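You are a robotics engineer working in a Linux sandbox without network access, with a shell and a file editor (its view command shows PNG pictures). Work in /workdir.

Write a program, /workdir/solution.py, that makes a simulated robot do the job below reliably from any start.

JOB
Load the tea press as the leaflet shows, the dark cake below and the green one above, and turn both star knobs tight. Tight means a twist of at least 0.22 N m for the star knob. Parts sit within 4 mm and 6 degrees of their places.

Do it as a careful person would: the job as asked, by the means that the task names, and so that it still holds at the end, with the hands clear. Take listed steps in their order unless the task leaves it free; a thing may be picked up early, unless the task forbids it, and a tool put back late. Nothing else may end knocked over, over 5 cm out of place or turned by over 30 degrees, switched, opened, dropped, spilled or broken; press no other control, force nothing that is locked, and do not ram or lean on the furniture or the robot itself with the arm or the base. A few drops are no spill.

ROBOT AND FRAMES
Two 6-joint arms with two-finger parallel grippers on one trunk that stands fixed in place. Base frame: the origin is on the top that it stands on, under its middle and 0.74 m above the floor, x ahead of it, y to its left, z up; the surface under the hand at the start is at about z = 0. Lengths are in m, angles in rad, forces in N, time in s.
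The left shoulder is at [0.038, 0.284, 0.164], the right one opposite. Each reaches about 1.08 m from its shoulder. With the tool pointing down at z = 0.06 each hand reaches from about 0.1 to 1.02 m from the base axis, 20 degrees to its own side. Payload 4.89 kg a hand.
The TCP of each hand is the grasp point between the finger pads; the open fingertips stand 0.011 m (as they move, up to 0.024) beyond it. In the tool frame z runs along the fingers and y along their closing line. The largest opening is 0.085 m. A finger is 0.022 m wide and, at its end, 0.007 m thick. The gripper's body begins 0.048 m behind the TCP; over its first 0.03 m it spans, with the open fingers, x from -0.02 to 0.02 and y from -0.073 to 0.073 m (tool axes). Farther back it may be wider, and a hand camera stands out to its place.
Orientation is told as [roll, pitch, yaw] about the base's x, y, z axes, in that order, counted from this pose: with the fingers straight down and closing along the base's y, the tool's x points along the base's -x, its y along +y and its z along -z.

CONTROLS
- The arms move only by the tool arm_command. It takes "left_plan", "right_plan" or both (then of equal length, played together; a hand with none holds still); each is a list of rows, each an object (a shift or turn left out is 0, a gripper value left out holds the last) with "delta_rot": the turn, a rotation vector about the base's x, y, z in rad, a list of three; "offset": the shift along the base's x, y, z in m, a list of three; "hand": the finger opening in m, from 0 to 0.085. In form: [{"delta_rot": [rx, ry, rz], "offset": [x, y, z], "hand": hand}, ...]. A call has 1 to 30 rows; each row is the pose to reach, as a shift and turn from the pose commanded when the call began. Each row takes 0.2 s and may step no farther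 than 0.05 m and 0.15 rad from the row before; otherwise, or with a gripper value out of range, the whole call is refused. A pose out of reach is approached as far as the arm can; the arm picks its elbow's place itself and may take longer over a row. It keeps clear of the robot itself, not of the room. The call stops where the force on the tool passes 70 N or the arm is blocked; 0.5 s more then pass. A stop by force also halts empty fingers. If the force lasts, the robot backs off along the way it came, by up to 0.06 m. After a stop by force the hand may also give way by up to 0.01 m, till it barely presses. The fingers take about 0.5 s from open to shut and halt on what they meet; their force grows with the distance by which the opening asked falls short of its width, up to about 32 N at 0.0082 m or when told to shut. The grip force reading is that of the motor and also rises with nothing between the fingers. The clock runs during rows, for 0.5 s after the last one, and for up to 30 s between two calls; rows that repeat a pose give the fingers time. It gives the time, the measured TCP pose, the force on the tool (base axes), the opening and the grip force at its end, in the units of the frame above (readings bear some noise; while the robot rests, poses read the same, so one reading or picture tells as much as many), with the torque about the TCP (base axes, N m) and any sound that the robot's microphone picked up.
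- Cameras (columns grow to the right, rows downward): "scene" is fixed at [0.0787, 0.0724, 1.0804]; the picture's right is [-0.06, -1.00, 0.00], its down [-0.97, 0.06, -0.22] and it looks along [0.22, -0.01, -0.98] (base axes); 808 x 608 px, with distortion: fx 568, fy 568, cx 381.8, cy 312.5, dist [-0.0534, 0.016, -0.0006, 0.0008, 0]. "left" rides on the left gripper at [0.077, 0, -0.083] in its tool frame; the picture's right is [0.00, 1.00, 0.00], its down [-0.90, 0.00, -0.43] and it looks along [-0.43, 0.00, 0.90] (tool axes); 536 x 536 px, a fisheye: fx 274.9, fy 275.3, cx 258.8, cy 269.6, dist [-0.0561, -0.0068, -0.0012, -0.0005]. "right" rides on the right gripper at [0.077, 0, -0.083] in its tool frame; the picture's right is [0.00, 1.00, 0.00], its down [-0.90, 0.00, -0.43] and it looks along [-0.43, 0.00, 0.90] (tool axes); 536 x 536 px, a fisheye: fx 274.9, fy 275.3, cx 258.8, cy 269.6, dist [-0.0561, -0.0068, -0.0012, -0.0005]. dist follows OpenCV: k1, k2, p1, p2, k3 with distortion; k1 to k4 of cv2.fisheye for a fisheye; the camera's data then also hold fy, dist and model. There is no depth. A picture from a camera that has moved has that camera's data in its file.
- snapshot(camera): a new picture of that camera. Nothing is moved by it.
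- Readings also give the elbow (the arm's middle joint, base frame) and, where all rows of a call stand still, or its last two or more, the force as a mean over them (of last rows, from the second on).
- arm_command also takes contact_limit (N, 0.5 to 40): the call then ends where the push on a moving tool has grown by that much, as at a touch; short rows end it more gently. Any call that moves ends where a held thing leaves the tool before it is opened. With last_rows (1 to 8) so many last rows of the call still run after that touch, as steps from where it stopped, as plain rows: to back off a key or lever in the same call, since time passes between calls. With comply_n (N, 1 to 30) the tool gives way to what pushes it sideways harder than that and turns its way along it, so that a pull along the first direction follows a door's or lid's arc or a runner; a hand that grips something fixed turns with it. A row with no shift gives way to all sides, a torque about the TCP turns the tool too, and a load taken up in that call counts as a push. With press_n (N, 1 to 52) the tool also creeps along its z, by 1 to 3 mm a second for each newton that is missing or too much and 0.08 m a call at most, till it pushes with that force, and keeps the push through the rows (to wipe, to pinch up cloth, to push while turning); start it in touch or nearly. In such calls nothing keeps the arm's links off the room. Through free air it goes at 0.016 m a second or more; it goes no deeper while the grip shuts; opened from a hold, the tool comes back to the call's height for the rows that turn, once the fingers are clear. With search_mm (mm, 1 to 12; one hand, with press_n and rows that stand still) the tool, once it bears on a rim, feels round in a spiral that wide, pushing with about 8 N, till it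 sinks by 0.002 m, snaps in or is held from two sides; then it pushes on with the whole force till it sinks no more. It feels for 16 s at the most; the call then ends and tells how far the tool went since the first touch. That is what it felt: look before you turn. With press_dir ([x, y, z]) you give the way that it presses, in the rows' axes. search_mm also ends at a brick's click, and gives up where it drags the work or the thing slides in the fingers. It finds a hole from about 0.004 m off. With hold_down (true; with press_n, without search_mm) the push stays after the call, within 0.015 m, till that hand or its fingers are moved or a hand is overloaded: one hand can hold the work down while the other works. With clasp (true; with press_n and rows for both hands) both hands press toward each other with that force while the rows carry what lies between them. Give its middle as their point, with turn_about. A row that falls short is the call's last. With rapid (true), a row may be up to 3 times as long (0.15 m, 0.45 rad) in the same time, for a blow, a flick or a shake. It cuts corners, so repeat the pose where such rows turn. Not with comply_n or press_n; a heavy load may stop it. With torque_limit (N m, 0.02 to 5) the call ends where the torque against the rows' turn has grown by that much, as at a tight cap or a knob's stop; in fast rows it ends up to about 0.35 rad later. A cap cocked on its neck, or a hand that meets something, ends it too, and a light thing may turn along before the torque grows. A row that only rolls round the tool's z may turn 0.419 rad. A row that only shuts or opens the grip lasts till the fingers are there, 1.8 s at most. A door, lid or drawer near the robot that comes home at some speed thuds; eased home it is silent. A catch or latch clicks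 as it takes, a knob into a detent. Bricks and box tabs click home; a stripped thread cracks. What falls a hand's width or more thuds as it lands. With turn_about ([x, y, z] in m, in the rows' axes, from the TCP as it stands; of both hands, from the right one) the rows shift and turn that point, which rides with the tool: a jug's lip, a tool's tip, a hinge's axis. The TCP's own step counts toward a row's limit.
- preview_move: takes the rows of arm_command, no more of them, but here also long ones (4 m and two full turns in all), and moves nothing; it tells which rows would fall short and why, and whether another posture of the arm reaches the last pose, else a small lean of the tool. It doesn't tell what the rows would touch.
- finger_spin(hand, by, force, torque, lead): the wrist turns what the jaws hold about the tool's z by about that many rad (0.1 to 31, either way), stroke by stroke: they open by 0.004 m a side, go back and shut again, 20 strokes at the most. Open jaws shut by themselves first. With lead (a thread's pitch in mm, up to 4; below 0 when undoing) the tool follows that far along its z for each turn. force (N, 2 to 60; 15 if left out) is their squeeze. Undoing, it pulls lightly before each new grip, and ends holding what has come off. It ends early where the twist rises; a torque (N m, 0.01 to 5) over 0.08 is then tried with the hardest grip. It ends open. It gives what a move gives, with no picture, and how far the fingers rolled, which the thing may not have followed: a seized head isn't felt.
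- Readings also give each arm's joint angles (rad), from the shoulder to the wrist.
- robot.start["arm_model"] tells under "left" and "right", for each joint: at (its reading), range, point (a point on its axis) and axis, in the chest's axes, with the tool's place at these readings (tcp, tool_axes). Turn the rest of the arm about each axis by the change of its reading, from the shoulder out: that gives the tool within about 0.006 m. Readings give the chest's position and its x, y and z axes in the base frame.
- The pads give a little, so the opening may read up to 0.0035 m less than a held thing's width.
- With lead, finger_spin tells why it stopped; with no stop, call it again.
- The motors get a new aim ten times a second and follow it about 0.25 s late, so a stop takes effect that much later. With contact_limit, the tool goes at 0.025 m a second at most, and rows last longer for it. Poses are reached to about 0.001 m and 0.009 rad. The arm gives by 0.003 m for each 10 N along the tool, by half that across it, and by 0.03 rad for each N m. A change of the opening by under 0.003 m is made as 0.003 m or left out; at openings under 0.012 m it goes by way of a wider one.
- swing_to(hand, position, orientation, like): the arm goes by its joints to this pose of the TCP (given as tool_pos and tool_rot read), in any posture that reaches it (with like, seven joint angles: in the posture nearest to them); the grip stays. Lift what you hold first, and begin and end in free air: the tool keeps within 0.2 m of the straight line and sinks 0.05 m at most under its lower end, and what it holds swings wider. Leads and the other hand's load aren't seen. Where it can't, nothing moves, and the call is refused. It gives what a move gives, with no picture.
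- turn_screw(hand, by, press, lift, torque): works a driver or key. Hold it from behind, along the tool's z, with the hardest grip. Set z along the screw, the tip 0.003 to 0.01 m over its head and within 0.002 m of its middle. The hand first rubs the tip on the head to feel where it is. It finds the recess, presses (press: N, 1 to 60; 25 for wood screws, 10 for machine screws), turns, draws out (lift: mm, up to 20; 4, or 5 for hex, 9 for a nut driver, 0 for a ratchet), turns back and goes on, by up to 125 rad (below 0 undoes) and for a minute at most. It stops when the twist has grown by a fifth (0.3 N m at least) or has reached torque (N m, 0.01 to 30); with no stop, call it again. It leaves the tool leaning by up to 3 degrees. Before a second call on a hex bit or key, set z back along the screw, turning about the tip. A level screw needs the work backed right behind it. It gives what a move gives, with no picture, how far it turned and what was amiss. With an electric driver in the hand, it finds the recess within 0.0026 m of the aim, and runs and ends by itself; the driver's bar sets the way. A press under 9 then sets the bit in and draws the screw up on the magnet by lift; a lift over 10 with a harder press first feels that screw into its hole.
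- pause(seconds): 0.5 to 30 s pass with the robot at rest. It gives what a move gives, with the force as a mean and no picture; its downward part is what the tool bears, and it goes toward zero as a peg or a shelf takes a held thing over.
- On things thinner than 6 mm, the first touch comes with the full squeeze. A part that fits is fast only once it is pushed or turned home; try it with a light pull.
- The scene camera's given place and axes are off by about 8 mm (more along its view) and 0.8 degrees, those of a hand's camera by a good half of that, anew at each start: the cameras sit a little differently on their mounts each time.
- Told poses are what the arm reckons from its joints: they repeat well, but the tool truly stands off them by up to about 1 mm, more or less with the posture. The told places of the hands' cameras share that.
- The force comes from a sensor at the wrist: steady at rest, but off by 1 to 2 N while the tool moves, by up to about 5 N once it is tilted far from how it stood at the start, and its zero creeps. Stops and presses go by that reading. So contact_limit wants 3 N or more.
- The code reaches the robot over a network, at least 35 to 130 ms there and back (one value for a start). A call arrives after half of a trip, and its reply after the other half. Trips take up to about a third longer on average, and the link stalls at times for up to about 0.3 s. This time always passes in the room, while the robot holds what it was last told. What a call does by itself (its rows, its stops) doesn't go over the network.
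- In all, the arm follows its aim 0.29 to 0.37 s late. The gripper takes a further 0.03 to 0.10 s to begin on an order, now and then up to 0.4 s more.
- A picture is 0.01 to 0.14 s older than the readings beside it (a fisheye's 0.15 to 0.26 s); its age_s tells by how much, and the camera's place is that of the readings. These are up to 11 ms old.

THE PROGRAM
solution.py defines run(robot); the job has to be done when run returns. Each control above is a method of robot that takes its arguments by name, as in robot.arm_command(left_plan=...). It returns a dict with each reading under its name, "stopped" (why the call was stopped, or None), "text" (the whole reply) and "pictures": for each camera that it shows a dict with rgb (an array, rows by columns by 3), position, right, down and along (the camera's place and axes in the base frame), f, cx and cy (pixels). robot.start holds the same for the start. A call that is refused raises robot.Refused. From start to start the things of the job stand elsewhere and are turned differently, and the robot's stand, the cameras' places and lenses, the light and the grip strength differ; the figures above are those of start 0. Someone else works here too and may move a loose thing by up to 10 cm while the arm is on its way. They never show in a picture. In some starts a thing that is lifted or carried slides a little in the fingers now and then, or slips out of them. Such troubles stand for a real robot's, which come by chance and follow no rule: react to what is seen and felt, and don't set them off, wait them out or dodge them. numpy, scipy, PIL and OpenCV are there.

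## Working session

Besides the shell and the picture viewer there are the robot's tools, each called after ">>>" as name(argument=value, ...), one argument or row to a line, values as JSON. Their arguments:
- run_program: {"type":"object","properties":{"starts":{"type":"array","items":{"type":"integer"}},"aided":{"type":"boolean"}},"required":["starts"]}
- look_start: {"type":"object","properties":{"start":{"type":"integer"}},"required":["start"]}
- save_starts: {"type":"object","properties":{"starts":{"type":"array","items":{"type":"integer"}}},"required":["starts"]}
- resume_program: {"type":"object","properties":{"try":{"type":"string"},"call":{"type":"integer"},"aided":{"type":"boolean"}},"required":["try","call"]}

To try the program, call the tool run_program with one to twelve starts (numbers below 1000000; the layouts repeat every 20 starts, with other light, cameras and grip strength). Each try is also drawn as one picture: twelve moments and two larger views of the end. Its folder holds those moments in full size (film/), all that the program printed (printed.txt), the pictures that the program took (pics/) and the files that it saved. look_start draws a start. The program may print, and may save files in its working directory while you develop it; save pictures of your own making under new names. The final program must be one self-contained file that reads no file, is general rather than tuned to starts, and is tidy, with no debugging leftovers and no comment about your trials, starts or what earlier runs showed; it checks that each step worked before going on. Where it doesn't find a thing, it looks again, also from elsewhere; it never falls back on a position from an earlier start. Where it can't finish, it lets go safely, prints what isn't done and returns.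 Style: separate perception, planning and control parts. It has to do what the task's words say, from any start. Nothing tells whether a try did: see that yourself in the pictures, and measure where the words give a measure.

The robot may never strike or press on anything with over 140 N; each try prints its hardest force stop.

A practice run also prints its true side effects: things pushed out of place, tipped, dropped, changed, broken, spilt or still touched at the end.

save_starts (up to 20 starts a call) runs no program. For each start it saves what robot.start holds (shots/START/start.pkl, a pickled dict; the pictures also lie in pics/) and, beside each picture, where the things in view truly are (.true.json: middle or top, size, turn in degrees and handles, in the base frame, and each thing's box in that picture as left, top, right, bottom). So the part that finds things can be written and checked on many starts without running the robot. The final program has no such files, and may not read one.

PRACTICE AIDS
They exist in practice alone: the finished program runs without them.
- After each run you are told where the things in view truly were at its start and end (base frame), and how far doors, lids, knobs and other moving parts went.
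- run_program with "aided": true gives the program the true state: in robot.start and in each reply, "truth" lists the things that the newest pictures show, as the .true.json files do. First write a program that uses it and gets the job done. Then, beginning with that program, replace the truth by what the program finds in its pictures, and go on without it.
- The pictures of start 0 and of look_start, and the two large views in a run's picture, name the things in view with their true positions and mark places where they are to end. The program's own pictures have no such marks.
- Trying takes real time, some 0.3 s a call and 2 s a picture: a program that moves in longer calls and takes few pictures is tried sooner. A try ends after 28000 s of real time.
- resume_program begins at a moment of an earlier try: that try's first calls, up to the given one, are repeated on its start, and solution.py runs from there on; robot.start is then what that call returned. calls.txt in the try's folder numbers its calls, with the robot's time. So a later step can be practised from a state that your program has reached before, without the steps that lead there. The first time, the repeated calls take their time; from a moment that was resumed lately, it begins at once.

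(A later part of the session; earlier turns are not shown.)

```bash
cd /workdir; cat src/c_planning.py; cat src/d_control.py
```

```text
# ---------------------------------------------------------------------------
# Planning
# ---------------------------------------------------------------------------

FULL_OPENING = 0.085
ARM_OFFSET = 0.134          # of the tool from the plane in which the arm swings
WRIST_BACK, WRIST_HEIGHT = 0.100, 0.242
WRIST_TURN = 2.85           # either way
REACH = (0.258, 0.87)
ROW_SHIFT, ROW_TURN, ROW_ROLL = 0.045, 0.14, 0.40
LOOK_RISE, LIFT = 0.085, 0.045     # over the grasp: of the last look, and of a part just taken
OVER_PRESS, OVER_ALL = 0.215, 0.33


def fingertip(opening):
    """How far the fingertips stand beyond the TCP."""
    return np.sqrt(0.0571 ** 2 - (0.0376 - (FULL_OPENING - opening) / 2) ** 2) - 0.032


def wide_of(kind):
    """The opening with which the jaws come down round a part."""
    return kind.width + 0.016


def hand_balls(opening):
    """The gripper, its camera and the end of the arm as balls (x, y, z, radius) in the hand's frame."""
    half, end = opening / 2, -fingertip(opening)
    finger = [(0, half + 0.003, end + 0.009, 0.012), (0, half + 0.007, end + 0.030, 0.015),
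              (0, half + 0.014, end + 0.052, 0.019), (0, 0.043 + 0.3 * half, 0.065, 0.020),
              (0, 0.035, 0.095, 0.028)]
    middle = [(0, 0, 0.075, 0.030), (0, 0, 0.115, 0.040), (0, 0, 0.160, 0.044), (0, 0, 0.200, 0.048),
              (0, 0, 0.250, 0.062), (0.040, 0, 0.095, 0.024), (-0.083, 0, 0.096, 0.024), (-0.052, 0, 0.112, 0.016)]
    return np.vstack([finger, np.multiply(finger, (1, -1, 1, 1)), middle])


def part_balls(part):
    """A part as balls in the frame that its pose is told in."""
    kind = part.kind
    half = (kind.length - kind.width) / 2
    points = np.array([(x, 0, kind.height / 2) for x in np.linspace(-half, half, 1 + int(half / 0.01))])
    return np.column_stack([to_outer(part.pose, points), np.full(len(points), kind.width / 2 + 0.003)])


class Swing:
    """Where one arm stands and how it gets about."""

    def __init__(self, base):
        self.base = np.array(base[:2], float)
        self.side = np.sign(self.base[1])

    def polar(self, place):
        """Distance and direction from the arm's base; the direction jumps only behind the trunk."""
        x, y = np.moveaxis(np.asarray(place)[..., :2] - self.base, -1, 0)
        return np.hypot(x, y), wrap(np.arctan2(y, x) - 0.8 * self.side) + 0.8 * self.side

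    def bearing(self, place):
        """The direction of the arm's plane, which is also the middle of the wrist's range."""
        distance, direction = self.polar(place)
        return direction + self.side * np.arcsin(ARM_OFFSET / np.maximum(distance, ARM_OFFSET))

    def unwound(self, pose):
        """The same pose with its yaw told as the wrist has to turn it."""
        pose, middle = pose.copy(), self.bearing(self.wrist(pose))
        pose[YAW] = middle + wrap(pose[YAW] - middle)
        return pose

    @staticmethod
    def wrist(poses):
        return to_outer(poses, WRIST_HEIGHT * UP[None])[..., 0, :]

    def reaches(self, pose):
        wrist = self.wrist(pose)
        return (REACH[0] < self.polar(wrist)[0] < REACH[1]
                and abs(wrap(pose[YAW] - self.bearing(wrist))) < WRIST_TURN)

    def wrist_balls(self, poses):
        """The joints behind the tool, for each of the poses."""
        wrist = self.wrist(poses)
        ahead = np.column_stack([heading(self.bearing(wrist)).T, np.zeros(len(wrist))])
        outward = self.side * np.cross(UP, ahead)
        points = [wrist - WRIST_BACK * ahead + share * ARM_OFFSET * outward for share in (0, 0.5, 1)]
        return np.concatenate([np.stack(points, 1), np.full((len(wrist), 3, 1), 0.06)], -1)

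    def parked(self):
        """Swung round behind its own base, out of the other arm's way."""
        bearing = self.side * 2.7
        place = self.base + 0.33 * heading(bearing) - self.side * ARM_OFFSET * heading(bearing + np.pi / 2)
        return pose_of(*place, 0.45, bearing)

    def arc(self, start, goal):
        """Closely spaced poses from start to goal, round the arm's base."""
        (near, first), (far, last) = self.polar(start), self.polar(goal)
        length = np.hypot(far - near, (last - first) * max(near, far))
        share = np.linspace(0, 1, 2 + int(max(length / 0.035, np.abs(goal - start)[YAW:].max() / 0.135)))
        poses = start + share[:, None] * (goal - start)
        poses[:, :2] = self.base + ((near + share * (far - near)) * heading(first + share * (last - first))).T
        return poses


class Room:
    """What is known to stand on the table."""

    def __init__(self, swings):
        # A solid is a row (x, y, yaw, half length, half width, rounding, top).
        self.robot = [(0, 0, 0, 0, 0, 0.047, 0.06), (0.01, 0, 0, 0.05, 0.02, 0, 0.10), (-0.02, 0, 0, 0, 0, 0.03, 0.3)]
        self.robot += [(*swing.base, 0, 0, 0, 0.075, 0.24) for swing in swings]
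        self.press = None
        self.leaflet = None
        self.stack_top = BOSS_TOP
        self.yoked = False
        self.parts = []

    def rod(self, side, press=None):
        return to_outer(self.press if press is None else press, np.array([[side * ROD_OFFSET, 0, 0]]))[0, :2]

    def stack(self):
        solids = [(*self.press[:2], 0, 0, 0, RING.width / 2, self.stack_top)]
        if self.yoked:
            solids.append((*self.press[[X, Y, YAW]], ROD_OFFSET + 0.005, 0, 0.021, ROD_TOP + KNOB.height))
        return solids

    def frame(self):
        solids = [(*self.rod(side), 0, 0, 0, ROD_RADIUS, ROD_TOP) for side in (-1, 1)]
        return solids + [(*self.press[[X, Y, YAW]], *PLATE_HALF, 0, PLATE_TOP)]

    def solids(self, but=None):
        loose = [(*part.pose[[X, Y, YAW]], (part.kind.length - part.kind.width) / 2, 0, part.kind.width / 2,
                  part.pose[Z] + part.kind.height) for part in self.parts if part is not but]
        return self.robot + (loose if self.press is None else loose + self.frame() + self.stack())

    def distance(self, points, solids):
        """How far each point is from the leaflet and the solids; negative inside them."""
        x, y, yaw, half_x, half_y, rounding, top = np.array(solids).T
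        dx, dy = points[..., :1] - x, points[..., 1:2] - y
        along = np.abs(dx * np.cos(yaw) + dy * np.sin(yaw)) - half_x
        across = np.abs(dy * np.cos(yaw) - dx * np.sin(yaw)) - half_y
        distance = corner_distance(corner_distance(along, across) - rounding, points[..., 2:] - top).min(-1)
        if self.leaflet is not None:
            x, y, z = np.moveaxis(to_inner(self.leaflet, points), -1, 0)
            front = (z * LEAFLET_LEAN - x * LEAFLET_TOP) / np.hypot(LEAFLET_LEAN, LEAFLET_TOP)
            profile = np.maximum(np.maximum(front, x - LEAFLET_DEPTH), z - LEAFLET_TOP)
            distance = np.minimum(distance, corner_distance(profile, np.abs(y) - LEAFLET_HALF) - 0.005)
        return distance

    def clearance(self, swing, poses, balls, solids):
        """The least gap, at each of the poses, between the room and the balls or the wrist."""
        wrist = swing.wrist_balls(poses)
        others = [solid for solid in solids if gap(solid, swing.base) > 1e-6]
        return np.minimum((self.distance(to_outer(poses, balls[:, :3]), solids) - balls[:, 3]).min(1),
                          (self.distance(wrist[..., :3], others) - wrist[..., 3]).min(1))

    def hides(self, camera, part, balls):
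        """Whether something fixed or one of the balls takes a part's place or covers it from a camera."""
        top = part.pose[:3] + part.kind.height * UP
        sight = top + np.linspace(0, 1, 60)[:, None] * (camera - top)
        solids = self.robot + self.stack()
        return (self.distance(part.pose[:3], solids) < part.kind.width / 2 - 0.008
                or self.distance(sight, solids).min() < 0.003
                or np.any(np.linalg.norm(sight[:, None] - balls[:, :3], axis=-1) < balls[:, 3]))

    def note(self, seen, in_view):
        """Take in the parts that a picture shows; in_view tells which places it shows well."""
        fresh = []
        for part in sorted(seen, key=lambda part: -part.trust - 0.3 * (part.kind is RING)):
            if all(gap(part.pose, other.pose) > 0.03 for other in fresh):
                fresh.append(part)
        for old in list(self.parts):
            twin = next((part for part in fresh if gap(part.pose, old.pose) < 0.03), None)
            if twin is not None and twin.kind is not old.kind and old.trust > twin.trust + 0.1 and not in_view(old):
                fresh.remove(twin)
            elif twin is not None or in_view(old):
                self.parts.remove(old)
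        self.parts += fresh

    def likeliest(self, kind):
        """The part of a kind to take next: of those clearly seen, the nearest to the press."""
        parts = [part for part in self.parts if part.kind is kind]
        return max(parts, key=lambda part: min(part.trust, 0.75) - 0.05 * gap(part.pose, self.press), default=None)

    def free_spot(self, swing, near):
        """A place on the table between the arms where any part can be set down and taken again."""
        spots = level_grid((0.12, 0.42), (-0.36, 0.37), 0.02, 0.02).reshape(-1, 3)
        solids = self.solids()
        room = np.min([self.distance(spots + height * UP, solids) - need
                       for height, need in ((-0.015, 0.10), (0.1, 0.11), (0.2, 0.11))], 0)
        cost = np.hypot(*(spots[:, :2] - near[:2]).T) - 20 * np.minimum(room, 0)
        distance = swing.polar(spots)[0]
        return spots[np.where((distance > 0.3) & (distance < 0.75), cost, np.inf).argmin(), :2]


def corner_distance(a, b):
    """The distance from a body, given the distances from two faces of it that meet squarely."""
    return np.hypot(np.maximum(a, 0), np.maximum(b, 0)) + np.minimum(np.maximum(a, b), 0)


def plan_route(room, swing, start, goal, balls, floor):
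    """Poses from start to goal that keep as low as floor and what stands in the way allow."""
    def clear_of_robot(pose):
        for centre in (np.zeros(2), swing.base * (1, -1)):
            if 0 < gap(pose, centre) < 0.2:
                away = (pose[:2] - centre) / gap(pose, centre) + (0.7, 0)
                return [pose + pose_of(*(0.2 - gap(pose, centre)) * away / np.linalg.norm(away))]
        return []

    stops = [start, goal]
    if gap(start, goal) > 0.03 or abs(goal[YAW] - start[YAW]) > 0.3:
        stops[1:1] = clear_of_robot(start) + clear_of_robot(goal)
    poses = np.vstack([start] + [swing.arc(a, b)[1:] for a, b in zip(stops, stops[1:])])
    levels = np.arange(floor, max(floor, OVER_ALL) + 0.03, 0.015)
    trials = np.repeat(poses[:, None], len(levels), 1)
    trials[..., Z] = levels
    solids = room.solids()[len(room.robot):] + room.robot[:2]
    clear = room.clearance(swing, trials.reshape(-1, 6), balls, solids).reshape(len(poses), -1)
    enough = np.minimum(0.022, clear[:, -1:] - 0.001)
    need = levels[(np.minimum.accumulate(clear[:, ::-1], 1)[:, ::-1] >= enough).argmax(1)]
    need = np.max([need, np.r_[need[1:], need[-1]], np.r_[need[0], need[:-1]]], 0)
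    need[[0, -1]] = np.maximum(need[[0, -1]], (start[Z], goal[Z]))
    index = np.arange(len(poses))
    poses[:, Z] = np.max(need - 0.028 * np.abs(index[:, None] - index), 1)
    return list(poses) + [goal]


def grasp_pose(part, yaw, lean):
    """The pose of the hand that has its pads on the sides of a part."""
    kind = part.kind
    tip = 0.002 + 0.011 * abs(np.sin(lean)) if lean else kind.tip
    pads = pose_of(*part.pose[:2], part.pose[Z] + tip + 0.004, yaw, lean)
    return np.r_[to_outer(pads, (fingertip(kind.width) - 0.004) * UP[None])[0], pads[3:]]


def grasp_clearance(room, swing, part, grasp):
    """The least gap round the open hand as it comes straight down to a grasp."""
    column = grasp + np.outer(np.arange(0, 0.2, 0.02), pose_of(z=1))
    return room.clearance(swing, column, hand_balls(wide_of(part.kind)), room.solids(but=part)).min()


def plan_grasps(room, swing, part, present):
    """The ways for one arm to take a part, as (cost, pose), the cheapest first."""
    period = {BAR: np.pi, KNOB: np.pi / 6}.get(part.kind, np.pi / 12)
    first = {BAR: part.pose[YAW], KNOB: part.pose[YAW] + np.pi / 12}.get(part.kind, present[YAW])
    ways = []
    for lean in (0.0, 0.3, -0.3, 0.55, -0.55):
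        for yaw in first + np.arange(0, 2 * np.pi - 0.01, period):
            grasp = swing.unwound(grasp_pose(part, yaw, lean))
            clearance = grasp_clearance(room, swing, part, grasp) if swing.reaches(grasp) else -1
            if clearance > 0.001:
                cost = (0.03 / min(clearance, 0.03) + 8 * abs(lean) + 1.5 * swing.polar(grasp)[0]
                        + 0.1 * abs(grasp[YAW] - swing.bearing(grasp)))
                if gap(present, grasp) < 0.15:
                    cost += 0.2 * abs(grasp[YAW] - present[YAW]) - 0.5
                ways.append((cost, grasp))
    return sorted(ways, key=lambda way: way[0])


def hand_pose_for(held, place, yaw):
    """The pose of the hand that stands a held part upright with its foot at place."""
    pose = pose_of(yaw=yaw, pitch=-held.pose[PITCH])
    pose[:3] = place - axes_of(pose) @ held.pose[:3]
    return pose


def plan_setting(room, swing, held, place, yaws, present):
    """Of the given yaws, the one at which the hand best sets a held part down at place."""
    poses = [swing.unwound(hand_pose_for(held, place, yaw)) for yaw in yaws]
    poses = np.array([pose for pose in poses if swing.reaches(pose)])
    if not len(poses):
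        raise Failure(f"the place of the {held.kind.name} is out of reach")
    solids = [solid for solid in room.solids() if gap(solid, place) > 0.01]
    clearance = room.clearance(swing, poses, hand_balls(wide_of(held.kind)), solids)
    return poses[np.argmax(np.minimum(clearance, 0.02) - 0.002 * np.abs(poses[:, YAW] - present[YAW]))][YAW]


# ---------------------------------------------------------------------------
# Control
# ---------------------------------------------------------------------------

class Arm:
    """One arm: its moves, its readings and its camera."""

    def __init__(self, robot, name):
        self.robot, self.name = robot, name
        self.swing = Swing(robot.start["arm_model"][name]["point"][0])
        self.read(robot.start)
        self.aim = self.position, self.axes
        self.held = None                # a Part, with its pose in the hand's frame
        self.grip = None
        self.press = None               # the pose of the press as this arm reckons it
        self.correction, self.table = np.zeros(6), None
        view = View(robot.start["pictures"][name]).inside(self.position, self.axes)
        self.mount = view.position, view.axes

    def read(self, reply):
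        self.position, rotation, self.force, self.torque, self.opening = (
            np.array(reply[f"{self.name}_{key}"], float)
            for key in ("tool_pos", "tool_rot", "force", "wrist_torque", "opening"))
        self.axes = Rotation.from_euler("xyz", rotation).as_matrix()
        self.pose = self.swing.unwound(pose_of(*self.position, rotation[2], rotation[1]))

    def look(self):
        picture = self.robot.snapshot(camera=self.name)["pictures"][self.name]
        return View(picture, self.correction, self.table)

    def in_hand(self, view):
        """A view of this arm's camera, told in the hand's frame."""
        axes = view.told[1] @ self.mount[1].T
        return view.inside(view.told[0] - axes @ self.mount[0], axes)

    def rows(self, poses):
        """Poses as shifts and turns from the one commanded; turns run on past half a circle."""
        rows, last = [], np.zeros(3)
        for pose in poses:
            turn = Rotation.from_matrix(axes_of(pose) @ self.aim[1].T).as_rotvec()
            other = turn * (1 - 2 * np.pi / max(np.linalg.norm(turn), 1e-9))
            last = min(turn, other, key=lambda option: np.linalg.norm(option - last))
            rows.append({"offset": (pose[:3] - self.aim[0]).tolist(), "delta_rot": last.tolist()})
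        return rows

    def command(self, rows, **options):
        """Play rows; returns why they were stopped, or None."""
        reply = self.robot.arm_command(**{f"{self.name}_plan": rows}, **options)
        self.read(reply)
        position = self.aim[0] + rows[-1].get("offset", 0)
        axes = Rotation.from_rotvec(rows[-1].get("delta_rot", np.zeros(3))).as_matrix() @ self.aim[1]
        astray = (np.linalg.norm(position - self.position) > 0.008
                  or Rotation.from_matrix(axes @ self.axes.T).magnitude() > 0.08)
        own_way = reply["stopped"] or astray or "press_n" in options
        self.aim = (self.position, self.axes) if own_way else (position, axes)
        if self.held is not None and not self.feels(self.held.kind):
            raise Failure(f"the {self.held.kind.name} slipped from the jaws")
        return reply["stopped"] or ("fell short" if astray else None)

    def aimed(self):
        """The commanded pose."""
        _, pitch, yaw = Rotation.from_matrix(self.aim[1]).as_euler("xyz")
        return self.swing.unwound(pose_of(*self.aim[0], yaw, pitch))

    def follow(self, poses, shift=ROW_SHIFT, hand=None, hold=2, **options):
        """Go through poses in straight rows; returns why it was stopped, or None."""
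        steps = [self.aimed()]
        for pose in poses:
            change = pose - steps[-1]
            count = int(np.ceil(max(np.linalg.norm(change[:3]) / shift, np.linalg.norm(change[3:]) / ROW_TURN) - 1e-3))
            steps += [steps[-1] + change * (k + 1) / count for k in range(count)]
        steps = steps[1:] + steps[-1:] * max(hold, len(steps) == 1)
        for first in range(0, len(steps), 28):
            rows = self.rows(steps[first:first + 28])
            if hand is not None:
                rows[0]["hand"] = hand
            stopped = self.command(rows, **options)
            if stopped:
                return stopped
        return None

    def move(self, *poses, **options):
        stopped = self.follow(poses, **options)
        if stopped:
            raise Failure(f"the {self.name} arm did not arrive ({stopped})")

    def settle(self, pose, **options):
        """Move to a pose nearby and take out what the arm is still off it."""
        self.move(pose, **options)
        for _ in range(2):
            turn = Rotation.from_matrix(self.axes @ self.aim[1].T).magnitude()
            if np.linalg.norm(self.position - pose[:3]) < 0.0004 and turn < 0.006:
                break
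            self.aim = self.position, self.axes
            self.move(pose)

    def rise(self, height, **options):
        pose = self.aimed()
        pose[Z] = max(pose[Z], height)
        self.move(pose, hold=0, **options)

    def lower(self, pose, lowest, limit=6.0):
        """Go straight down from pose till something is touched; returns whether it was."""
        goal = pose.copy()
        goal[Z] = lowest
        return self.follow([goal], shift=0.004, hold=0, contact_limit=limit) is not None

    def feel_for_hole(self):
        """Press the held part lightly on the rim that it bears on, and circle till it sinks in."""
        self.command([{}] * 2, press_n=8.0, search_mm=4.0)

    def shut_on(self, kind):
        """Shut the jaws, less hard on a cake; returns whether they stop on such a part."""
        self.command([{"hand": kind.width - 0.006 if kind in CAKES else 0.0}])
        return self.feels(kind)

    def let_go(self, opening):
        self.held = None
        self.command([{"hand": float(min(opening, FULL_OPENING))}])

    def feels(self, kind):
        """Whether the jaws are as far apart as they are on a part of this kind."""
        return -0.004 < self.opening - kind.width < 0.003

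    def can_follow(self, poses):
        """Whether the robot would reach all these poses without meeting itself."""
        rows = self.rows(poses)
        rows = rows[::-1][::1 + len(rows) // 30][::-1]
        return "fall short" not in self.robot.preview_move(**{f"{self.name}_plan": rows})["text"]

    def roll(self, angle, step=ROW_ROLL, lead=0.0, **options):
        """Turn about the upright through the TCP, sinking by lead for each clockwise turn."""
        count = int(np.ceil(abs(angle) / step))
        turns = angle * np.arange(1, count + 1) / count
        rows = [{"delta_rot": [0, 0, turn], "offset": [0, 0, lead * turn / (2 * np.pi)]} for turn in turns.tolist()]
        return self.command(rows, **options)

    def touch(self, place, height):
        """Feel with the shut fingertips for a top at about this height; returns its height."""
        pose = self.swing.unwound(pose_of(*place, height + fingertip(0.0) + 0.008, self.press[YAW] - np.pi / 2))
        self.rise(OVER_PRESS)
        self.move(pose_of(*place, OVER_PRESS, pose[YAW]), hand=0.0, hold=0)
        self.move(pose, hold=1)
        if not self.lower(pose, pose[Z] - 0.016, limit=4.0):
            return None
        self.command([{}] * 4, press_n=5.0)
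        return self.position[Z] - fingertip(0.0)
```

```bash
cd /workdir; cat src/e_job.py
```

```text
# ---------------------------------------------------------------------------
# The job
# ---------------------------------------------------------------------------

TRUSTED = 0.5
TIGHT = 0.35                # N m: the twist that each knob has to stand, with a margin on 0.22
ATTEMPTS = 5


class Job:
    """The steps of the job, each of which checks its own result."""

    def __init__(self, robot):
        self.robot = robot
        self.arms = [Arm(robot, "left"), Arm(robot, "right")]
        self.room = Room([arm.swing for arm in self.arms])
        self.arm = None
        self.lost_at = None             # where the part that is wanted next was last seen or felt
        self.offset = np.zeros(2)       # of the top of the stack from the press's axis
        self.knob_feet = {}             # the height of the knob on each rod

    # -- Getting about

    def balls(self, arm):
        balls = hand_balls(max(arm.opening, 0.06))
        return balls if arm.held is None else np.vstack([balls, part_balls(arm.held)])

    def route(self, arm, goal, floor):
        if self.room.leaflet is None:
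            floor = OVER_ALL
        return plan_route(self.room, arm.swing, arm.aimed(), goal, self.balls(arm), floor)

    def travel(self, goal, floor=0.12, **options):
        self.arm.move(*self.route(self.arm, goal, floor), **options)

    def park(self, arm):
        parked = arm.swing.parked()
        if gap(arm.pose, parked) > 0.05:
            arm.move(*self.route(arm, parked, OVER_ALL), hold=0)

    def use(self, arm):
        """Make this the working arm."""
        for other in self.arms:
            if other is not arm:
                self.park(other)
        self.arm = arm

    # -- Looking

    def look_from(self, x, y, z, yaw):
        """A view from this pose of the working hand, or None if it can't get there."""
        arm = self.arm
        pose = arm.swing.unwound(pose_of(x, y, z, yaw))
        clearance = self.room.clearance(arm.swing, pose[None], hand_balls(FULL_OPENING), self.room.solids())[0]
        route = self.route(arm, pose, min(z, OVER_PRESS))
        if not (arm.swing.reaches(pose) and clearance > 0.01 and arm.can_follow(route)):
            return None
        arm.move(*route, hand=FULL_OPENING)
        return arm.look()

    def sweep(self, places):
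        """Views from poses given for the left hand and mirrored for the right."""
        side = self.arm.swing.side
        views = [self.look_from(x, side * y, z, side * yaw) for x, y, z, yaw in places]
        return [view for view in views if view is not None]

    def survey(self):
        """Find the press, the leaflet and the parts, and calibrate both hands' cameras."""
        room = self.room
        pictures = self.robot.start["pictures"]
        wide = [View(pictures[arm.name]) for arm in self.arms]
        taken = []
        for arm in self.arms:
            self.use(arm)
            views = self.sweep([(0.42, 0.30, OVER_ALL, 0.0), (0.40, 0.03, OVER_ALL, 0.0), (0.2, 0.12, OVER_ALL, -1.57)])
            if room.press is None:
                room.press = find_press(views)
            if room.press is None:
                views += self.sweep([(0.28, y, OVER_ALL, 0.0) for y in (0.25, 0.0, -0.25)])
                room.press = find_press(views + [View(pictures["scene"])])
            if room.press is None:
                raise Failure("the press was not found")
            wide += views
            room.leaflet = find_leaflet(wide)
            self.calibrate_camera()
            arm.table = np.median([view.table for view in views], 0)
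            taken += [(arm, view) for view in views]
        for arm, view in taken:
            view.correct(arm.correction)
        room.leaflet = find_leaflet(wide)
        for arm, view in taken:
            self.note(arm, view)

    def calibrate_camera(self):
        """Look at the empty press from afar, then from close by, and fit the camera's mounting to it."""
        arm, room = self.arm, self.room

        def views_from(places):
            views = [self.look_from(room.press[X] + x, room.press[Y] + y, z, yaw) for x, y, z, yaw in places]
            return [view for view in views if view is not None]

        views = []
        for low, high, turn in ((0.19, 0.29, 0.0), (0.22, 0.33, 0.5)):
            views += views_from([(0.03, 0, high, turn), (0.03, -0.06, low, turn), (0.03, 0.06, low, turn),
                                 (0, 0, low, turn - 1.4), (0, 0, low, turn + 1.4)])
            if len(views) >= 4:
                arm.press, arm.correction, error = calibrate(views, room.press, arm.correction)
                if error < 0.5:
                    break
        else:
            raise Failure(f"the {arm.name} camera could not be calibrated on the press")
        room.press = arm.press
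        yaws = wrap(room.press[YAW] + np.pi / 4, np.pi / 2) + np.arange(-2, 3) * np.pi / 2
        yaws = sorted(yaws, key=lambda yaw: abs(yaw - arm.swing.bearing(room.press)))[:3]
        views += views_from([(0, 0, 0.075, yaw) for yaw in sorted(yaws, reverse=True)])
        arm.press, arm.correction, error = calibrate(views, room.press, arm.correction)
        self.report("calibrated", len(views), arm.press[:2] - room.press[:2], arm.correction, error)

    def note(self, arm, view, area=WORK_AREA, expected=None):
        """Bring the list of loose parts up to date with a view; less is asked of one that is expected."""
        room, hand = self.room, arm.in_hand(view)
        balls = hand_balls(arm.opening)[:11]
        balls[:, :3] = (balls[:, :3] - hand.position) @ hand.axes @ view.axes.T + view.position

        def in_view(part):
            sight = part.pose[:3] - view.position
            rim = to_outer(part.pose, part.kind.edges[:, :3])
            return (np.hypot(*sight[:2]) < min(-0.9 * sight[2], 0.15) and view.shows(rim).all()
                    and not room.hides(view.position, part, balls + (0, 0, 0, 0.01)))

        def trusted(part):
            foreseen = expected is not None and part.kind is expected.kind and gap(part.pose, expected.pose) < 0.015
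            return part.trust > (0.6 * TRUSTED if foreseen else TRUSTED) and not room.hides(view.position, part, balls)

        seen = [part for part in find_parts(view, area) if trusted(part)]
        room.note(seen, in_view)

    def search(self, kind, near=None):
        """Look for a part: first round a place where it has been, then over the whole table."""
        if near is not None:
            for turn in (0.0, 2.1, -2.1):
                yaw = self.arm.pose[YAW] + turn
                for height in (0.2, OVER_ALL):
                    view = self.look_from(*(near[:2] + 0.05 * heading(yaw)), height, yaw)
                    if view is not None:
                        self.note(self.arm, view)
                        break
                part = self.room.likeliest(kind)
                if part is not None and (gap(part.pose, near) < 0.15 or turn < 0):
                    return part
        places = [(0.2, 0.0, 0.24, -1.57), (0.17, -0.2, 0.24, -1.57), (0.36, 0.12, 0.24, 0.0), (0.42, 0.36, 0.24, 0.0),
                  (0.58, 0.45, OVER_ALL, 0.0), (0.58, 0.1, OVER_ALL, 0.0), (0.25, 0.15, 0.24, 2.5)]
        for arm in sorted(self.arms, key=lambda arm: arm is not self.arm):
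            self.use(arm)
            for place in places:
                for view in self.sweep([place]):
                    self.note(self.arm, view)
                part = self.room.likeliest(kind)
                if part is not None:
                    return part
        raise Failure(f"no {kind.name} was found")

    # -- Taking a part

    def reach_for(self, part):
        """Bring a hand over a part, ready to take it; returns the grasp."""
        ways = [(cost - 0.8 * (arm is self.arm), grasp, arm) for arm in self.arms
                for cost, grasp in plan_grasps(self.room, arm.swing, part, arm.pose)]
        for _, grasp, arm in sorted(ways, key=lambda way: way[0])[:40]:
            self.use(arm)
            route = self.route(arm, grasp + pose_of(z=LOOK_RISE), 0.09)
            if arm.can_follow(route + [grasp]):
                arm.move(*route, hand=wide_of(part.kind))
                return grasp
        self.room.parts.remove(part)
        raise Failure(f"the {part.kind.name} is out of reach")

    def take(self, kind):
        """Find a part of this kind, grasp it and lift it."""
        room = self.room
        for _ in range(ATTEMPTS):
            part = room.likeliest(kind) if self.lost_at is None else None
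            part, self.lost_at = part or self.search(kind, self.lost_at), None
            grasp = self.reach_for(part)
            arm = self.arm
            self.note(arm, arm.look(), np.add.outer(part.pose[:2], (-0.2, 0.2)), part)
            room.parts = [other for other in room.parts if other is not part]
            seen = min((other for other in room.parts if other.kind is kind),
                       key=lambda other: gap(other.pose, part.pose), default=None)
            if seen is None or gap(seen.pose, part.pose) > 0.15:
                self.lost_at = part.pose
                continue
            turn = wrap(seen.pose[YAW] - part.pose[YAW], {BAR: np.pi, KNOB: np.pi / 6}[kind]) if kind in (BAR, KNOB) else 0.0
            grasp = grasp_pose(seen, grasp[YAW] + turn, grasp[PITCH])
            if (gap(seen.pose, part.pose) > 0.015 or not arm.swing.reaches(grasp)
                    or grasp_clearance(room, arm.swing, seen, grasp) < 0.001):
                continue
            if self.close_on(seen, grasp):
                if not grasp[PITCH]:
                    return
                self.set_aside()
        raise Failure(f"the {kind.name} could not be taken")

    def close_on(self, part, grasp):
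        """Come down on a part, shut the jaws and lift it; returns whether the hand has it."""
        arm, kind = self.arm, part.kind
        above = grasp + pose_of(z=0.03)
        arm.settle(above, shift=0.02)
        if not arm.lower(above, grasp[Z], limit=8.0) and arm.shut_on(kind):
            spin = part.pose[YAW] - arm.pose[YAW] if kind is KNOB else 0.0
            expected = pose_of(*to_inner(arm.pose, part.pose[:3]) * (1, 0, 1), pitch=-grasp[PITCH], spin=spin)
            view = arm.in_hand(arm.look())
            seen = fit_grasped_part(view, kind, expected)
            shift = seen.pose[X] - expected[X]
            self.report("grasped", shift, seen.trust)
            if abs(shift) < 0.004:
                arm.held, arm.grip = Part(kind, expected + pose_of(shift / 2)), Grip(view, seen)
                self.room.parts.remove(part)
                arm.rise(grasp[Z] + LIFT)
                return True
        arm.let_go(wide_of(kind))
        arm.rise(grasp[Z] + LOOK_RISE)
        return False

    def check_grip(self):
        """Look how the part now sits in the jaws, and allow for it."""
        arm = self.arm
        slide = arm.grip.slide(arm.in_hand(arm.look()))
        self.report("slide", slide[:3], slide[4:])
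        arm.held.pose[Z] += slide[Z]
        if abs(slide[X]) > 0.0015 or abs(slide[PITCH]) > 0.06:
            raise Failure(f"the {arm.held.kind.name} turned in the jaws")

    def set_aside(self):
        """Set the held part down on a free spot of the table."""
        arm, room = self.arm, self.room
        held = arm.held
        place = np.r_[room.free_spot(arm.swing, arm.pose), 0.0]
        yaw = plan_setting(room, arm.swing, held, place, np.arange(0, 2 * np.pi, np.pi / 6), arm.pose)
        pose = arm.swing.unwound(hand_pose_for(held, place, yaw))
        self.travel(pose + pose_of(z=0.025), floor=0.08)
        arm.lower(arm.aimed(), pose[Z] - 0.012)
        arm.let_go(wide_of(held.kind))
        room.parts.append(Part(held.kind, pose_of(*place, yaw + held.pose[SPIN])))
        arm.rise(pose[Z] + LOOK_RISE)

    # -- Putting things right

    def persist(self, step, *arguments):
        """Do a step; where it goes wrong, free the hand and do it again."""
        for attempt in range(ATTEMPTS):
            try:
                if attempt:
                    self.free_hand()
                return step(*arguments)
            except (Failure, self.robot.Refused) as trouble:
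                self.report("TROUBLE", trouble, self.arm.pose)
                last = trouble
        raise Failure(last)

    def free_hand(self):
        """Set down what the hand still holds, or note where it was lost."""
        arm = self.arm
        if arm.held is not None and arm.feels(arm.held.kind):
            self.set_aside()
        else:
            if arm.held is not None:
                self.lost_at = arm.pose
            arm.let_go(max(arm.opening, wide_of(KNOB)))

    # -- Loading the press

    def bring(self, place, entry, yaws):
        """Carry the held part over a place; returns the hand's pose with its foot just above entry."""
        arm = self.arm
        yaw = plan_setting(self.room, arm.swing, arm.held, np.r_[place, entry - 0.01], yaws, arm.pose)
        self.travel(arm.swing.unwound(hand_pose_for(arm.held, np.r_[place, entry + 0.02], yaw)), floor=0.08)
        self.check_grip()
        pose = arm.swing.unwound(hand_pose_for(arm.held, np.r_[place, entry + 0.006], yaw))
        arm.settle(pose)
        return pose

    def is_seated(self, layer):
        """Look at the press from above; returns whether its top is this layer, in its place."""
        arm = self.arm
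        self.travel(arm.swing.unwound(pose_of(*arm.press[:2], OVER_PRESS, arm.pose[YAW])), hand=wide_of(layer.kind))
        top = fit_part(arm.look(), layer.kind, arm.press + pose_of(z=layer.seat), 0.004)
        self.report("seated", top.pose[:2] - arm.press[:2], top.trust)
        if layer.kind in CAKES:
            return top.trust > TRUSTED
        if top.trust < TRUSTED or gap(top.pose, arm.press) > 0.004:
            return False
        self.offset = top.pose[:2] - arm.press[:2]
        return True

    def load(self, layer):
        """Put the next part of the leaflet into the press."""
        room = self.room
        if self.lost_at is None or gap(self.lost_at, room.press) > 0.08 or not self.is_seated(layer):
            self.take(layer.kind)
            self.insert(layer)
            if not self.is_seated(layer):
                self.lost_at = room.press
                raise Failure(f"the {layer.kind.name} is not in its place")
        self.lost_at = None
        room.stack_top, room.yoked = layer.seat + layer.kind.height, layer.kind is BAR

    def insert(self, layer):
        """Lower the held part into its place and let it go."""
        arm, kind = self.arm, layer.kind
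        place = arm.press[:2] + (0 if kind is BAR else self.offset / 2)
        yaws = arm.press[YAW] + np.arange(0, 2 * np.pi - 0.01, np.pi if kind is BAR else np.pi / 12)
        pose = self.bring(place, layer.entry, yaws)
        entry = pose[Z] - 0.006
        home = entry - (layer.entry - layer.release) + (arm.held.pose[Z] - arm.grip.pose[Z] if kind in CAKES else 0)
        touched = arm.lower(pose, home - 0.005)
        self.report("lower", kind.name, touched, arm.position[Z] - home, arm.force)
        if arm.position[Z] > entry - 0.002:
            arm.feel_for_hole()
            self.report("NOTE felt", arm.position - pose[:3], arm.position[Z] - home, arm.force)
            arm.lower(arm.aimed(), home - 0.005)
            self.report("NOTE lower", kind.name, touched, arm.position[Z] - home, arm.force)
        if arm.position[Z] > entry - 0.002:
            arm.rise(pose[Z] + 0.015)
            raise Failure(f"the {kind.name} did not go in")
        arm.let_go(kind.width + 0.012)
        arm.rise(OVER_PRESS, hand=wide_of(kind))

    # -- The knobs

    def knob_pose(self, side, turn):
        """The pose for gripping the knob on a rod, with the wrist turned this far from its middle."""
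        arm = self.arm
        place = self.room.rod(side, arm.press)
        return pose_of(*place, self.knob_feet[side] + KNOB.tip + fingertip(KNOB.width), arm.swing.bearing(place) + turn)

    def start_knob(self, side):
        """Set a knob on a rod and turn it till the thread holds it."""
        self.take(KNOB)
        arm = self.arm
        place = self.room.rod(side, arm.press)
        pose = self.bring(place, ROD_TOP, [arm.swing.bearing(place) + WRIST_TURN - 0.05])
        arm.lower(pose, pose[Z] - 0.012, limit=4.0)
        foot = arm.axes @ arm.held.pose[:3]
        self.report("knob touch", arm.position[Z] + foot[Z], arm.force)
        stopped = arm.roll(-5.0, 0.3, press_n=4.0, torque_limit=0.3, turn_about=[foot[X], foot[Y], 0.0])
        height = arm.position[Z]
        self.report("first", stopped, height + foot[Z], arm.force)
        arm.command([{"offset": [0, 0, 0.003]}] * 3)
        self.report("pull", arm.position[Z] - height, arm.force)
        if arm.position[Z] - height > 0.0015:
            arm.rise(OVER_PRESS)
            raise Failure("the thread did not take the star knob")
        arm.command([{"offset": [0, 0, -0.003]}])
        self.knob_feet[side] = height + foot[Z]
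        arm.let_go(KNOB.width + 0.012)

    def grip_knob(self, side, turn):
        arm = self.arm
        pose = self.knob_pose(side, turn)
        if gap(arm.pose, pose) > 0.01 or arm.opening < KNOB.width:
            arm.rise(OVER_PRESS)
            self.travel(pose_of(*pose[:2], OVER_PRESS, pose[YAW]), floor=OVER_PRESS, hand=KNOB.width + 0.012, hold=0)
        elif abs(pose[YAW] - arm.pose[YAW]) > ROW_TURN:
            arm.roll(pose[YAW] - arm.aimed()[YAW])
        arm.settle(pose)
        if not arm.shut_on(KNOB):
            raise Failure("a knob is not on its rod")

    def run_down(self, side, foot):
        """Turn a knob, stroke by stroke, till its foot is down at this height or it resists."""
        arm = self.arm
        while self.knob_feet[side] - foot > 0.00005:
            angle = min((self.knob_feet[side] - foot) * 2 * np.pi / THREAD_PITCH, 2 * WRIST_TURN - 0.2)
            self.grip_knob(side, angle / 2)
            before, force = arm.pose[YAW], arm.force
            stopped = arm.roll(-angle, lead=THREAD_PITCH, torque_limit=0.2)
            self.knob_feet[side] -= (before - arm.pose[YAW]) * THREAD_PITCH / (2 * np.pi)
            self.report("stroke", side, angle, stopped, self.knob_feet[side], force, arm.force, arm.torque[Z])
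            arm.let_go(KNOB.width + 0.012)
            if stopped:
                return

    def nip(self, side, most):
        """Turn a knob in small steps by an angle at most; returns the angle and the twist reached."""
        arm = self.arm
        self.grip_knob(side, most / 2)
        turned, twist, log = 0.0, 0.0, []
        while turned < most and twist < TIGHT:
            step = 0.06 if twist < 0.12 else 0.03
            arm.roll(-step, lead=THREAD_PITCH)
            turned, twist = turned + step, arm.torque[Z]
            log.append(float(twist))
        self.report("nip", side, turned, log)
        self.knob_feet[side] -= turned * THREAD_PITCH / (2 * np.pi)
        arm.let_go(KNOB.width + 0.012)
        return turned, twist

    def tighten(self):
        """Bring both knobs down level with each other, then tighten them in turns."""
        arm, room = self.arm, self.room
        for side in (-1, 1):
            self.run_down(side, LAYERS[-1].seat + BAR.height + 0.002)
        seat = arm.touch(arm.press[:2], LAYERS[-1].seat + BAR.height)
        for side in (-1, 1):
            top = arm.touch(room.rod(side, arm.press), self.knob_feet[side] + KNOB.height)
            self.report("touch", seat, top - KNOB.height, self.knob_feet[side])
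            self.knob_feet[side] = top - KNOB.height
        for side in (1, -1):
            self.run_down(side, seat)
        firm = 0
        for count in range(20):
            turned, twist = self.nip(1 if count % 2 else -1, 0.5)
            firm = firm + 1 if twist >= TIGHT and turned < 0.25 else 0
            if firm == 2:
                return
        raise Failure("the knobs did not come tight")

    def report(self, *words):
        pass

    def finish(self):
        self.arm.rise(OVER_ALL)


def run(robot):
    job = Job(robot)
    try:
        job.survey()
        for layer in LAYERS:
            job.persist(job.load, layer)
        for side in (-1, 1):
            job.persist(job.start_knob, side)
        job.tighten()
    except (Failure, robot.Refused) as trouble:
        print("Not done:", trouble)
    job.finish()
```

```bash
cd /workdir; for f in dev/harness.py dev/drop.py dev/short.py dev/lib.py dev/ed.py dev/ev.py dev/t13.py dev/t5.py; do echo "### $f"; cat $f; done; ls runs; nproc; free -g
```

```text
### dev/harness.py


# ===================== development harness =====================
import pickle, time, traceback
np.set_printoptions(precision=4, suppress=True, linewidth=250)
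_LOG = open('log.txt', 'w'); _REC = []; _S = {'clock': 0, 'truth': None, 'n': 0, 'tag': ''}
def _log(*a):
    print(f"[{_S['n']} {_S['clock']:.0f}]", *[round(float(x), 4) if isinstance(x, (float, np.floating)) else x for x in a], file=_LOG, flush=True)
def _short(T): return [(t['name'], tuple(t['centre']), t['yaw'], t['tilt']) for t in T or []]
class _Spy:
    def __init__(s, r): s.r = r; s.start = r.start; s.Refused = r.Refused; s.known = {}
    def __getattr__(s, name):
        f = getattr(s.r, name)
        def call(**kw):
            _S['n'] += 1
            try: o = f(**kw)
            except s.r.Refused as e: _log('REFUSED', name, e); raise
            _S['clock'] = o.get('clock', _S['clock'])
            if o.get('truth'): _S['truth'] = o['truth']
            if name == 'preview_move':
                if 'fall short' in o['text']: _log('preview', o['text'][:160].replace('\n', ' '))
            elif o.get('stopped') and 'as much as was asked' not in o['stopped']: _log('STOP', o['stopped'][:200])
            for l in o['text'].split('\n'):
                if any(w in l for w in ('sound', 'heard', 'thud', 'crack', 'click')): _log('SOUND', l[:200])
            if name == 'arm_command': _S['last'] = {k: v for k, v in o.items() if k not in ('pictures', 'text', 'truth')}
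            _REC.append((_S['n'], name, _S['clock'], _short(o.get('truth')), {k: o.get(k) for k in ('left_tool_pos', 'right_tool_pos', 'left_opening', 'right_opening')}))
            return o
        return call
_PICS = []
_look = Arm.look
def _look2(self):
    v = _look(self)
    import inspect
    who = [f.function for f in inspect.stack()[1:5] if f.function not in ('wrapped', '<listcomp>', '<genexpr>')]
    pic = dict(v.lens); pic['rgb'] = cv2.imencode('.png', np.ascontiguousarray(pic['rgb']))[1]
    _PICS.append(dict(n=_S['n'], who=who, side=self.name, pic=pic, corr=self.correction, table=self.table, truth=_S['truth'], pose=self.pose, axes=self.axes, opening=self.opening,
                      held=None if self.held is None else (self.held.kind.name, self.held.pose), press=self.press, mount=self.mount, tag=_S['tag']))
    return v
Arm.look = _look2
def _true(job):
    T = [t for t in _S['truth'] or [] if t['name'] == _S['tag']]
    a = job.arm
    if a.held is None or not T: return ''
    t = min(T, key=lambda t: np.linalg.norm(t['centre'] - a.position))
    return f"| true-believed {((t['centre'] - a.position) @ a.axes - to_outer(a.held.pose, a.held.kind.height / 2 * UP[None])[0]).round(4) * 1e3} tilt {t['tilt']}"
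Job.report = lambda self, *a: _log(*a, _true(self))
def _trace(cls, name, before=None, after=None):
    f = getattr(cls, name)
    def wrapped(self, *a, **k):
        if before: before(self, *a)
        r = f(self, *a, **k)
        if after: after(self, r, *a)
        return r
    setattr(cls, name, wrapped)
def _parts(job):
    out = []
    for p in job.room.parts:
        d = min([gap(t['centre'], p.pose) for t in _S['truth'] or [] if t['name'] == p.kind.name] + [9])
        out.append(f"{p.kind.name.split()[-1 if 'tea' not in p.kind.name else 0]}({p.pose[0]:.3f},{p.pose[1]:.3f}) t{p.trust:.2f} e{d*1e3:.0f}")
    return ' | '.join(out)
def _tag(job, t): _S['tag'] = t; _log('==', t)
_trace(Job, 'survey', after=lambda j, r: _log('survey', [a.press[[0, 1, 3]] for a in j.arms], 'leaflet', j.room.leaflet, '\n     ', _parts(j)))
_trace(Job, 'load', before=lambda j, l: _tag(j, l.kind.name))
_trace(Job, 'start_knob', before=lambda j, s: _tag(j, 'star knob'))
_trace(Job, 'search', before=lambda j, k, *a: _log('SEARCH', k.name, *a), after=lambda j, r, *a: _log('   ', _parts(j)))
_trace(Job, 'note', after=lambda j, r, *a: [_log('ODD', t['name'], t['centre'], t['tilt']) for t in _S['truth'] or [] if t['name'] != 'leaflet' and t['tilt'] > 3])
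_trace(Job, 'set_aside', before=lambda j, *a: _log('SET ASIDE'))
_trace(Job, 'reach_for', after=lambda j, r, p: _log('reach', j.arm.name, r[:5]))
_trace(Job, 'close_on', after=lambda j, r, p, g: _log('close', r, p.pose[:4], round(p.trust, 2), j.arm.opening))
_run = run
def run(robot):
    _S['truth'] = robot.start.get('truth')
    t = time.time()
    try: _run(_Spy(robot))
    except Exception: _log(traceback.format_exc()); print(traceback.format_exc()[-400:])
    _log('end', time.time() - t)
    pickle.dump(dict(pics=_PICS, rec=_REC), open('out.pkl', 'wb'))
### dev/drop.py
# deliberate drops, for practice only
Job.tighten = lambda self: None
class _Stop(Exception): pass
_D = dict(armed=False, dropped=None, done=set(), rng=None, p=0.3)
_bring = Job.bring
def _bring2(self, place, entry, yaws):
    if _D['rng'] is None: _D['rng'] = np.random.default_rng(int(self.robot.start['left_tool_pos'][0] * 1e4) + 1)
    key = (self.arm.held.kind.name, round(entry, 3), len(self.knob_feet))
    _D['armed'] = key not in _D['done'] and _D['rng'].random() < (1 if self.arm.held.kind is KNOB else _D['p'])
    _D['done'].add(key)
    return _bring(self, place, entry, yaws)
Job.bring = _bring2
_command = Arm.command
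def _command2(self, rows, **o):
    if _D['armed'] and self.held is not None and len(rows) > 4:
        _D['armed'] = False
        n = len(rows) - 2
        k = int(_D['rng'].integers(max(0, n - 5), n) if _D['rng'].random() < 0.7 else _D['rng'].integers(0, n))
        rows = rows[:k + 1]; rows[k]['hand'] = min(0.085, self.held.kind.width + 0.02)
        _D['dropped'] = self.held.kind, self.aim[0] + rows[k]['offset']
    return _command(self, rows, **o)
Arm.command = _command2
_free = Job.free_hand
def _free2(self):
    _free(self)
    if _D['dropped'] is None: return
    (kind, at), _D['dropped'] = _D['dropped'], None
    arm = self.arm
    arm.rise(0.23); self.robot.pause(seconds=2.0); arm.move(arm.aimed())
    known = [p.pose for p in self.room.parts if p.kind is kind]
    def mine():
        T = [t for t in _S['truth'] if t['name'] == kind.name and all(gap(t['centre'], k) > 0.01 for k in known)
             and not (gap(t['centre'], self.room.press) < 0.006 and t['centre'][2] < self.room.stack_top - 0.003 and t['tilt'] < 3)
             and not (kind is KNOB and len(self.knob_feet) and gap(t['centre'], self.room.rod(-1)) < 0.003)]
        return min(T, key=lambda t: gap(t['centre'], at), default=None)
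    t = mine()
    rel = lambda p: to_inner(self.room.press, np.array(p, float)).round(3)
    _log('NOTE drop', kind.name, 'from', rel(at), 'to', t and rel(t['centre']), t and t['tilt'])
    odd = t is None or t['tilt'] > 3 or (t['centre'][2] > kind.height / 2 + 0.003 and gap(t['centre'], self.room.press) > 0.004)
    if odd and _D.get('stop', True):
        c = np.array(t['centre'] if t else at)
        _S['tag'] = 'odd ' + kind.name
        for turn in (0, 1.57, -1.57, 2.7):
            yaw = arm.swing.bearing(c) + turn
            self.look_from(c[0], c[1], 0.215, yaw)
        raise _Stop()
Job.free_hand = _free2
### dev/short.py
Job.tighten = lambda self: None
_c = Job.__init__
def _init(self, r):
    _c(self, r)
Job.__init__ = _init
### dev/lib.py
import pickle,json,time,sys,glob,re
exec(''.join(open(f'/workdir/src/{n}.py').read() for n in ('a_things','b_perception','c_planning','d_control','e_job')))
np.set_printoptions(precision=1,suppress=True,linewidth=200)
KIND={k.name:k for k in KINDS}
def load(run): return pickle.load(open(f'{run}/out.pkl','rb'))
def view_of(p):
    pic=dict(p['pic']); pic['rgb']=cv2.imdecode(pic['rgb'],cv2.IMREAD_COLOR)
    return View(pic,p['corr'],p['table'])
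def hand_view(p):
    v=view_of(p); axes=v.told[1]@p['mount'][1].T
    return v.inside(v.told[0]-axes@p['mount'][0],axes)
def draw(v,p,h=80,k=2,c=None,gain=1.3):
    if c is None: c=v.project(to_outer(p.pose,np.array([[0,0,p.kind.height/2]])))[0].astype(int).clip(h,535-h)
    im=cv2.resize(v.rgb[c[1]-h:c[1]+h,c[0]-h:c[0]+h,::-1]*gain,None,fx=k,fy=k,interpolation=cv2.INTER_CUBIC).clip(0,255).astype(np.uint8)
    if p is not None:
      for u in v.project(to_outer(p.pose,visible_edges(v,p.kind.edges,p.pose)[:,:3])): cv2.circle(im,tuple(np.round((u-c+h+.5)*k-.5).astype(int).tolist()),1,(255,0,255),-1)
    return im
def sheet(ims,n=4,name='dev/a.png'):
    ims=list(ims)
    while len(ims)%n: ims.append(ims[0]*0)
    cv2.imwrite('/workdir/'+name,np.vstack([np.hstack(ims[i:i+n]) for i in range(0,len(ims),n)]))
def label(im,t):
    cv2.putText(im,t,(3,14),0,0.45,(0,0,0),3); cv2.putText(im,t,(3,14),0,0.45,(255,255,255),1); return im
def true_in_hand(p,name):
    T=[t for t in p['truth'] or [] if t['name']==name]
    if not T: return None
    t=min(T,key=lambda t:np.linalg.norm(np.array(t['centre'])-p['pose'][:3]))
    return (np.array(t['centre'])-p['pose'][:3])@p['axes'], t['tilt']
### dev/ed.py
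def sub(f,a,b):
    s=open(f).read(); assert s.count(a)==1,(f,a,s.count(a)); open(f,'w').write(s.replace(a,b))
def between(f,a,b,new):
    s=open(f).read(); assert s.count(a)==1,(f,a,s.count(a)); i=s.index(a); j=s.index(b,i+1) if b else len(s); open(f,'w').write(s[:i]+new+s[j:])
A,B,C,D,J=(f'/workdir/src/{n}.py' for n in ('a_things','b_perception','c_planning','d_control','e_job'))
### dev/ev.py
import sys,re,glob
# brief list of notable events of runs
for run in sorted(sys.argv[1:],key=lambda r:(r.split('_')[0],int(r.split('start')[1]))):
    print('##',run[5:]); tag='';n=0;last=None
    for l in open(run+'/log.txt'):
        l=l.rstrip()
        if '] == ' in l: tag=l.split('== ')[1].split()[0 if 'tea' in l else -1]; continue
        show=any(w in l for w in('TROUBLE','SOUND','ODD','Traceback','Error','close False','SEARCH','REFUSED','NOTE')) or ('STOP' in l and 'left the tool' not in l)
        m=re.search(r'slide \[(.*?)\] \[(.*?)\].*believed \[(.*?)\] tilt (\d+)',l)
        if m:
            s=[float(x) for x in m[1].split()];t=[float(x) for x in m[3].split()]
            show=max(map(abs,s))>0.002 or max(map(abs,t))>2 or int(m[4])>1 or abs(float(m[2].split()[0]))>0.06
        key=re.sub(r'[-\d.\s]+','',l)[:30]
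        if show and key!=last and n<int(__import__('os').environ.get('N',14)): print('  ',tag,re.sub(r' +',' ',l)[:150]); n+=1; last=key
### dev/t13.py
exec(open('/workdir/dev/lib.py').read())
def room_of(p,tag,c,stack):
    room=Room([Swing((0.06,0.42)),Swing((0.06,-0.42))]); room.press=p['press']; room.stack_top=stack; room.yoked=stack>0.13
    for t in p['truth']:
        if t['name']=='leaflet': a=np.radians(t['yaw']+90); room.leaflet=pose_of(*(np.array(t['centre'][:2])-0.094*heading(a)),0,a)
        elif t['centre'][2]<0.02 and gap(t['centre'],c)>0.02 and t['name']!=tag: room.parts.append(Part(KIND[t['name']],pose_of(*t['centre'][:2],0,np.radians(t['yaw']))))
    return room
def drawp(v,h,part,c):
    im=draw(v,None,h=50,k=2,c=c); s=to_inner(part.pose,v.position); s/=np.linalg.norm(s)
    for u in v.project(to_outer(part.pose,h.shape.bare(h.shape.edges,s)[:,:3]+part.kind.waist*UP)): cv2.circle(im,tuple(np.round((u-c+50.5)*2-.5).astype(int).tolist()),1,(255,0,255),-1)
    return im
if __name__=='__main__':
  ims=[]
  for run,c,stack,name in (('021_start5',(0.424,0.289,0.018),.046,None),('021_start10',(0.516,-0.025,0.016),.14,None),('021_start12',(0.47,-0.046,0.012),.087,None),('021_start16',(0.52,0.026,0.029),.024,None),('021_start19',(0.277,0.008,0.015),.065,None),('020_start10',(0.42,-0.38,0.01),.14,'star knob'),('021_start18',(0.45,-0.13,0.01),.14,None),('021_start5',(0.414,0.252,0.009),.046,'yoke bar')):
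    P=load('runs/'+run)['pics']; P=[p for p in P if p['tag'].startswith('odd')][:3] or [p for p in P if p['n']>283][:3]
    kind=KIND[name or P[0]['tag'][4:]]; V=[view_of(p) for p in P]; room=room_of(P[0],kind.name,c,stack); solids=room.solids(); t0=time.time()
    h=Hunt(V,kind,lambda q: room.distance(q,solids)); f=h.find(np.add.outer(c[:2],(-0.12,0.14)))
    print(run,kind.name,(f.middle-c)*1e3,np.degrees(f.pose[3:5]),round(f.trust,2),round(time.time()-t0,1))
    ims+=[drawp(v,h,f,v.project(f.middle[None])[0].astype(int).clip(50,485)) for v in V]
  sheet(ims,6)
### dev/t5.py
import json,time
exec(open('src/prod.py').read())
np.set_printoptions(precision=2,suppress=True,linewidth=200)
import pickle
cal=pickle.load(open('dev/cal2.pkl','rb'))
sw=[Swing([0.06,0.42]),Swing([0.06,-0.42])]
K={k.name:k for k in KINDS}
for s in range(20):
    T=json.load(open(f'shots/{s}/pics/000_scene.true.json'))['things']
    d=pickle.load(open(f'shots/{s}/start.pkl','rb'))
    room=Room(sw); room.press=find_press([View(p) for p in d['pictures'].values()])
    for t in T:
        if t['name']=='leaflet': a=np.radians(t['yaw']+90); room.leaflet=pose_of(*(t['centre'][:2]-0.096*heading(a)),0,a)
        else: room.parts.append(Part(K[t['name']],pose_of(*t['centre'][:2],0,np.radians(t['yaw']))))
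    print(s,room.press[[0,1,3]] if room.press is not None else None,len(T))
    if room.press is None: continue
    for p in room.parts:
        t0=time.time()
        w=sorted([(c,i,g) for i,x in enumerate(sw) for c,g in plan_grasps(room,x,p,x.parked())],key=lambda w:w[0])
        if not w or w[0][0]>3: print('    ',p.kind.name,p.pose[:2],w and (round(w[0][0],1),w[0][1],w[0][2][3:5],round(grasp_clearance(room,sw[w[0][1]],p,w[0][2]),3)),round(time.time()-t0,2))
002_start0
003_start0
004_start20
004_start21
004_start22
004_start23
004_start24
004_start25
004_start26
004_start27
004_start28
004_start29
005_start11
006_start11
007_start11
008_start19
009_start19
010_start19
011_start19
012_start19
013_start19
014_start19
015_start19
016_start19
017_start19
018_start19
019_start2
019_start3
019_start4
020_start0
020_start1
020_start10
020_start11
020_start12
020_start13
020_start3
020_start5
020_start6
020_start7
020_start8
020_start9
021_start0
021_start10
021_start12
021_start14
021_start15
021_start16
021_start17
021_start18
021_start19
021_start5
2
               total        used        free      shared  buff/cache   available
Mem:               3           0           3           0           0           3
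Swap:              0           0           0
```

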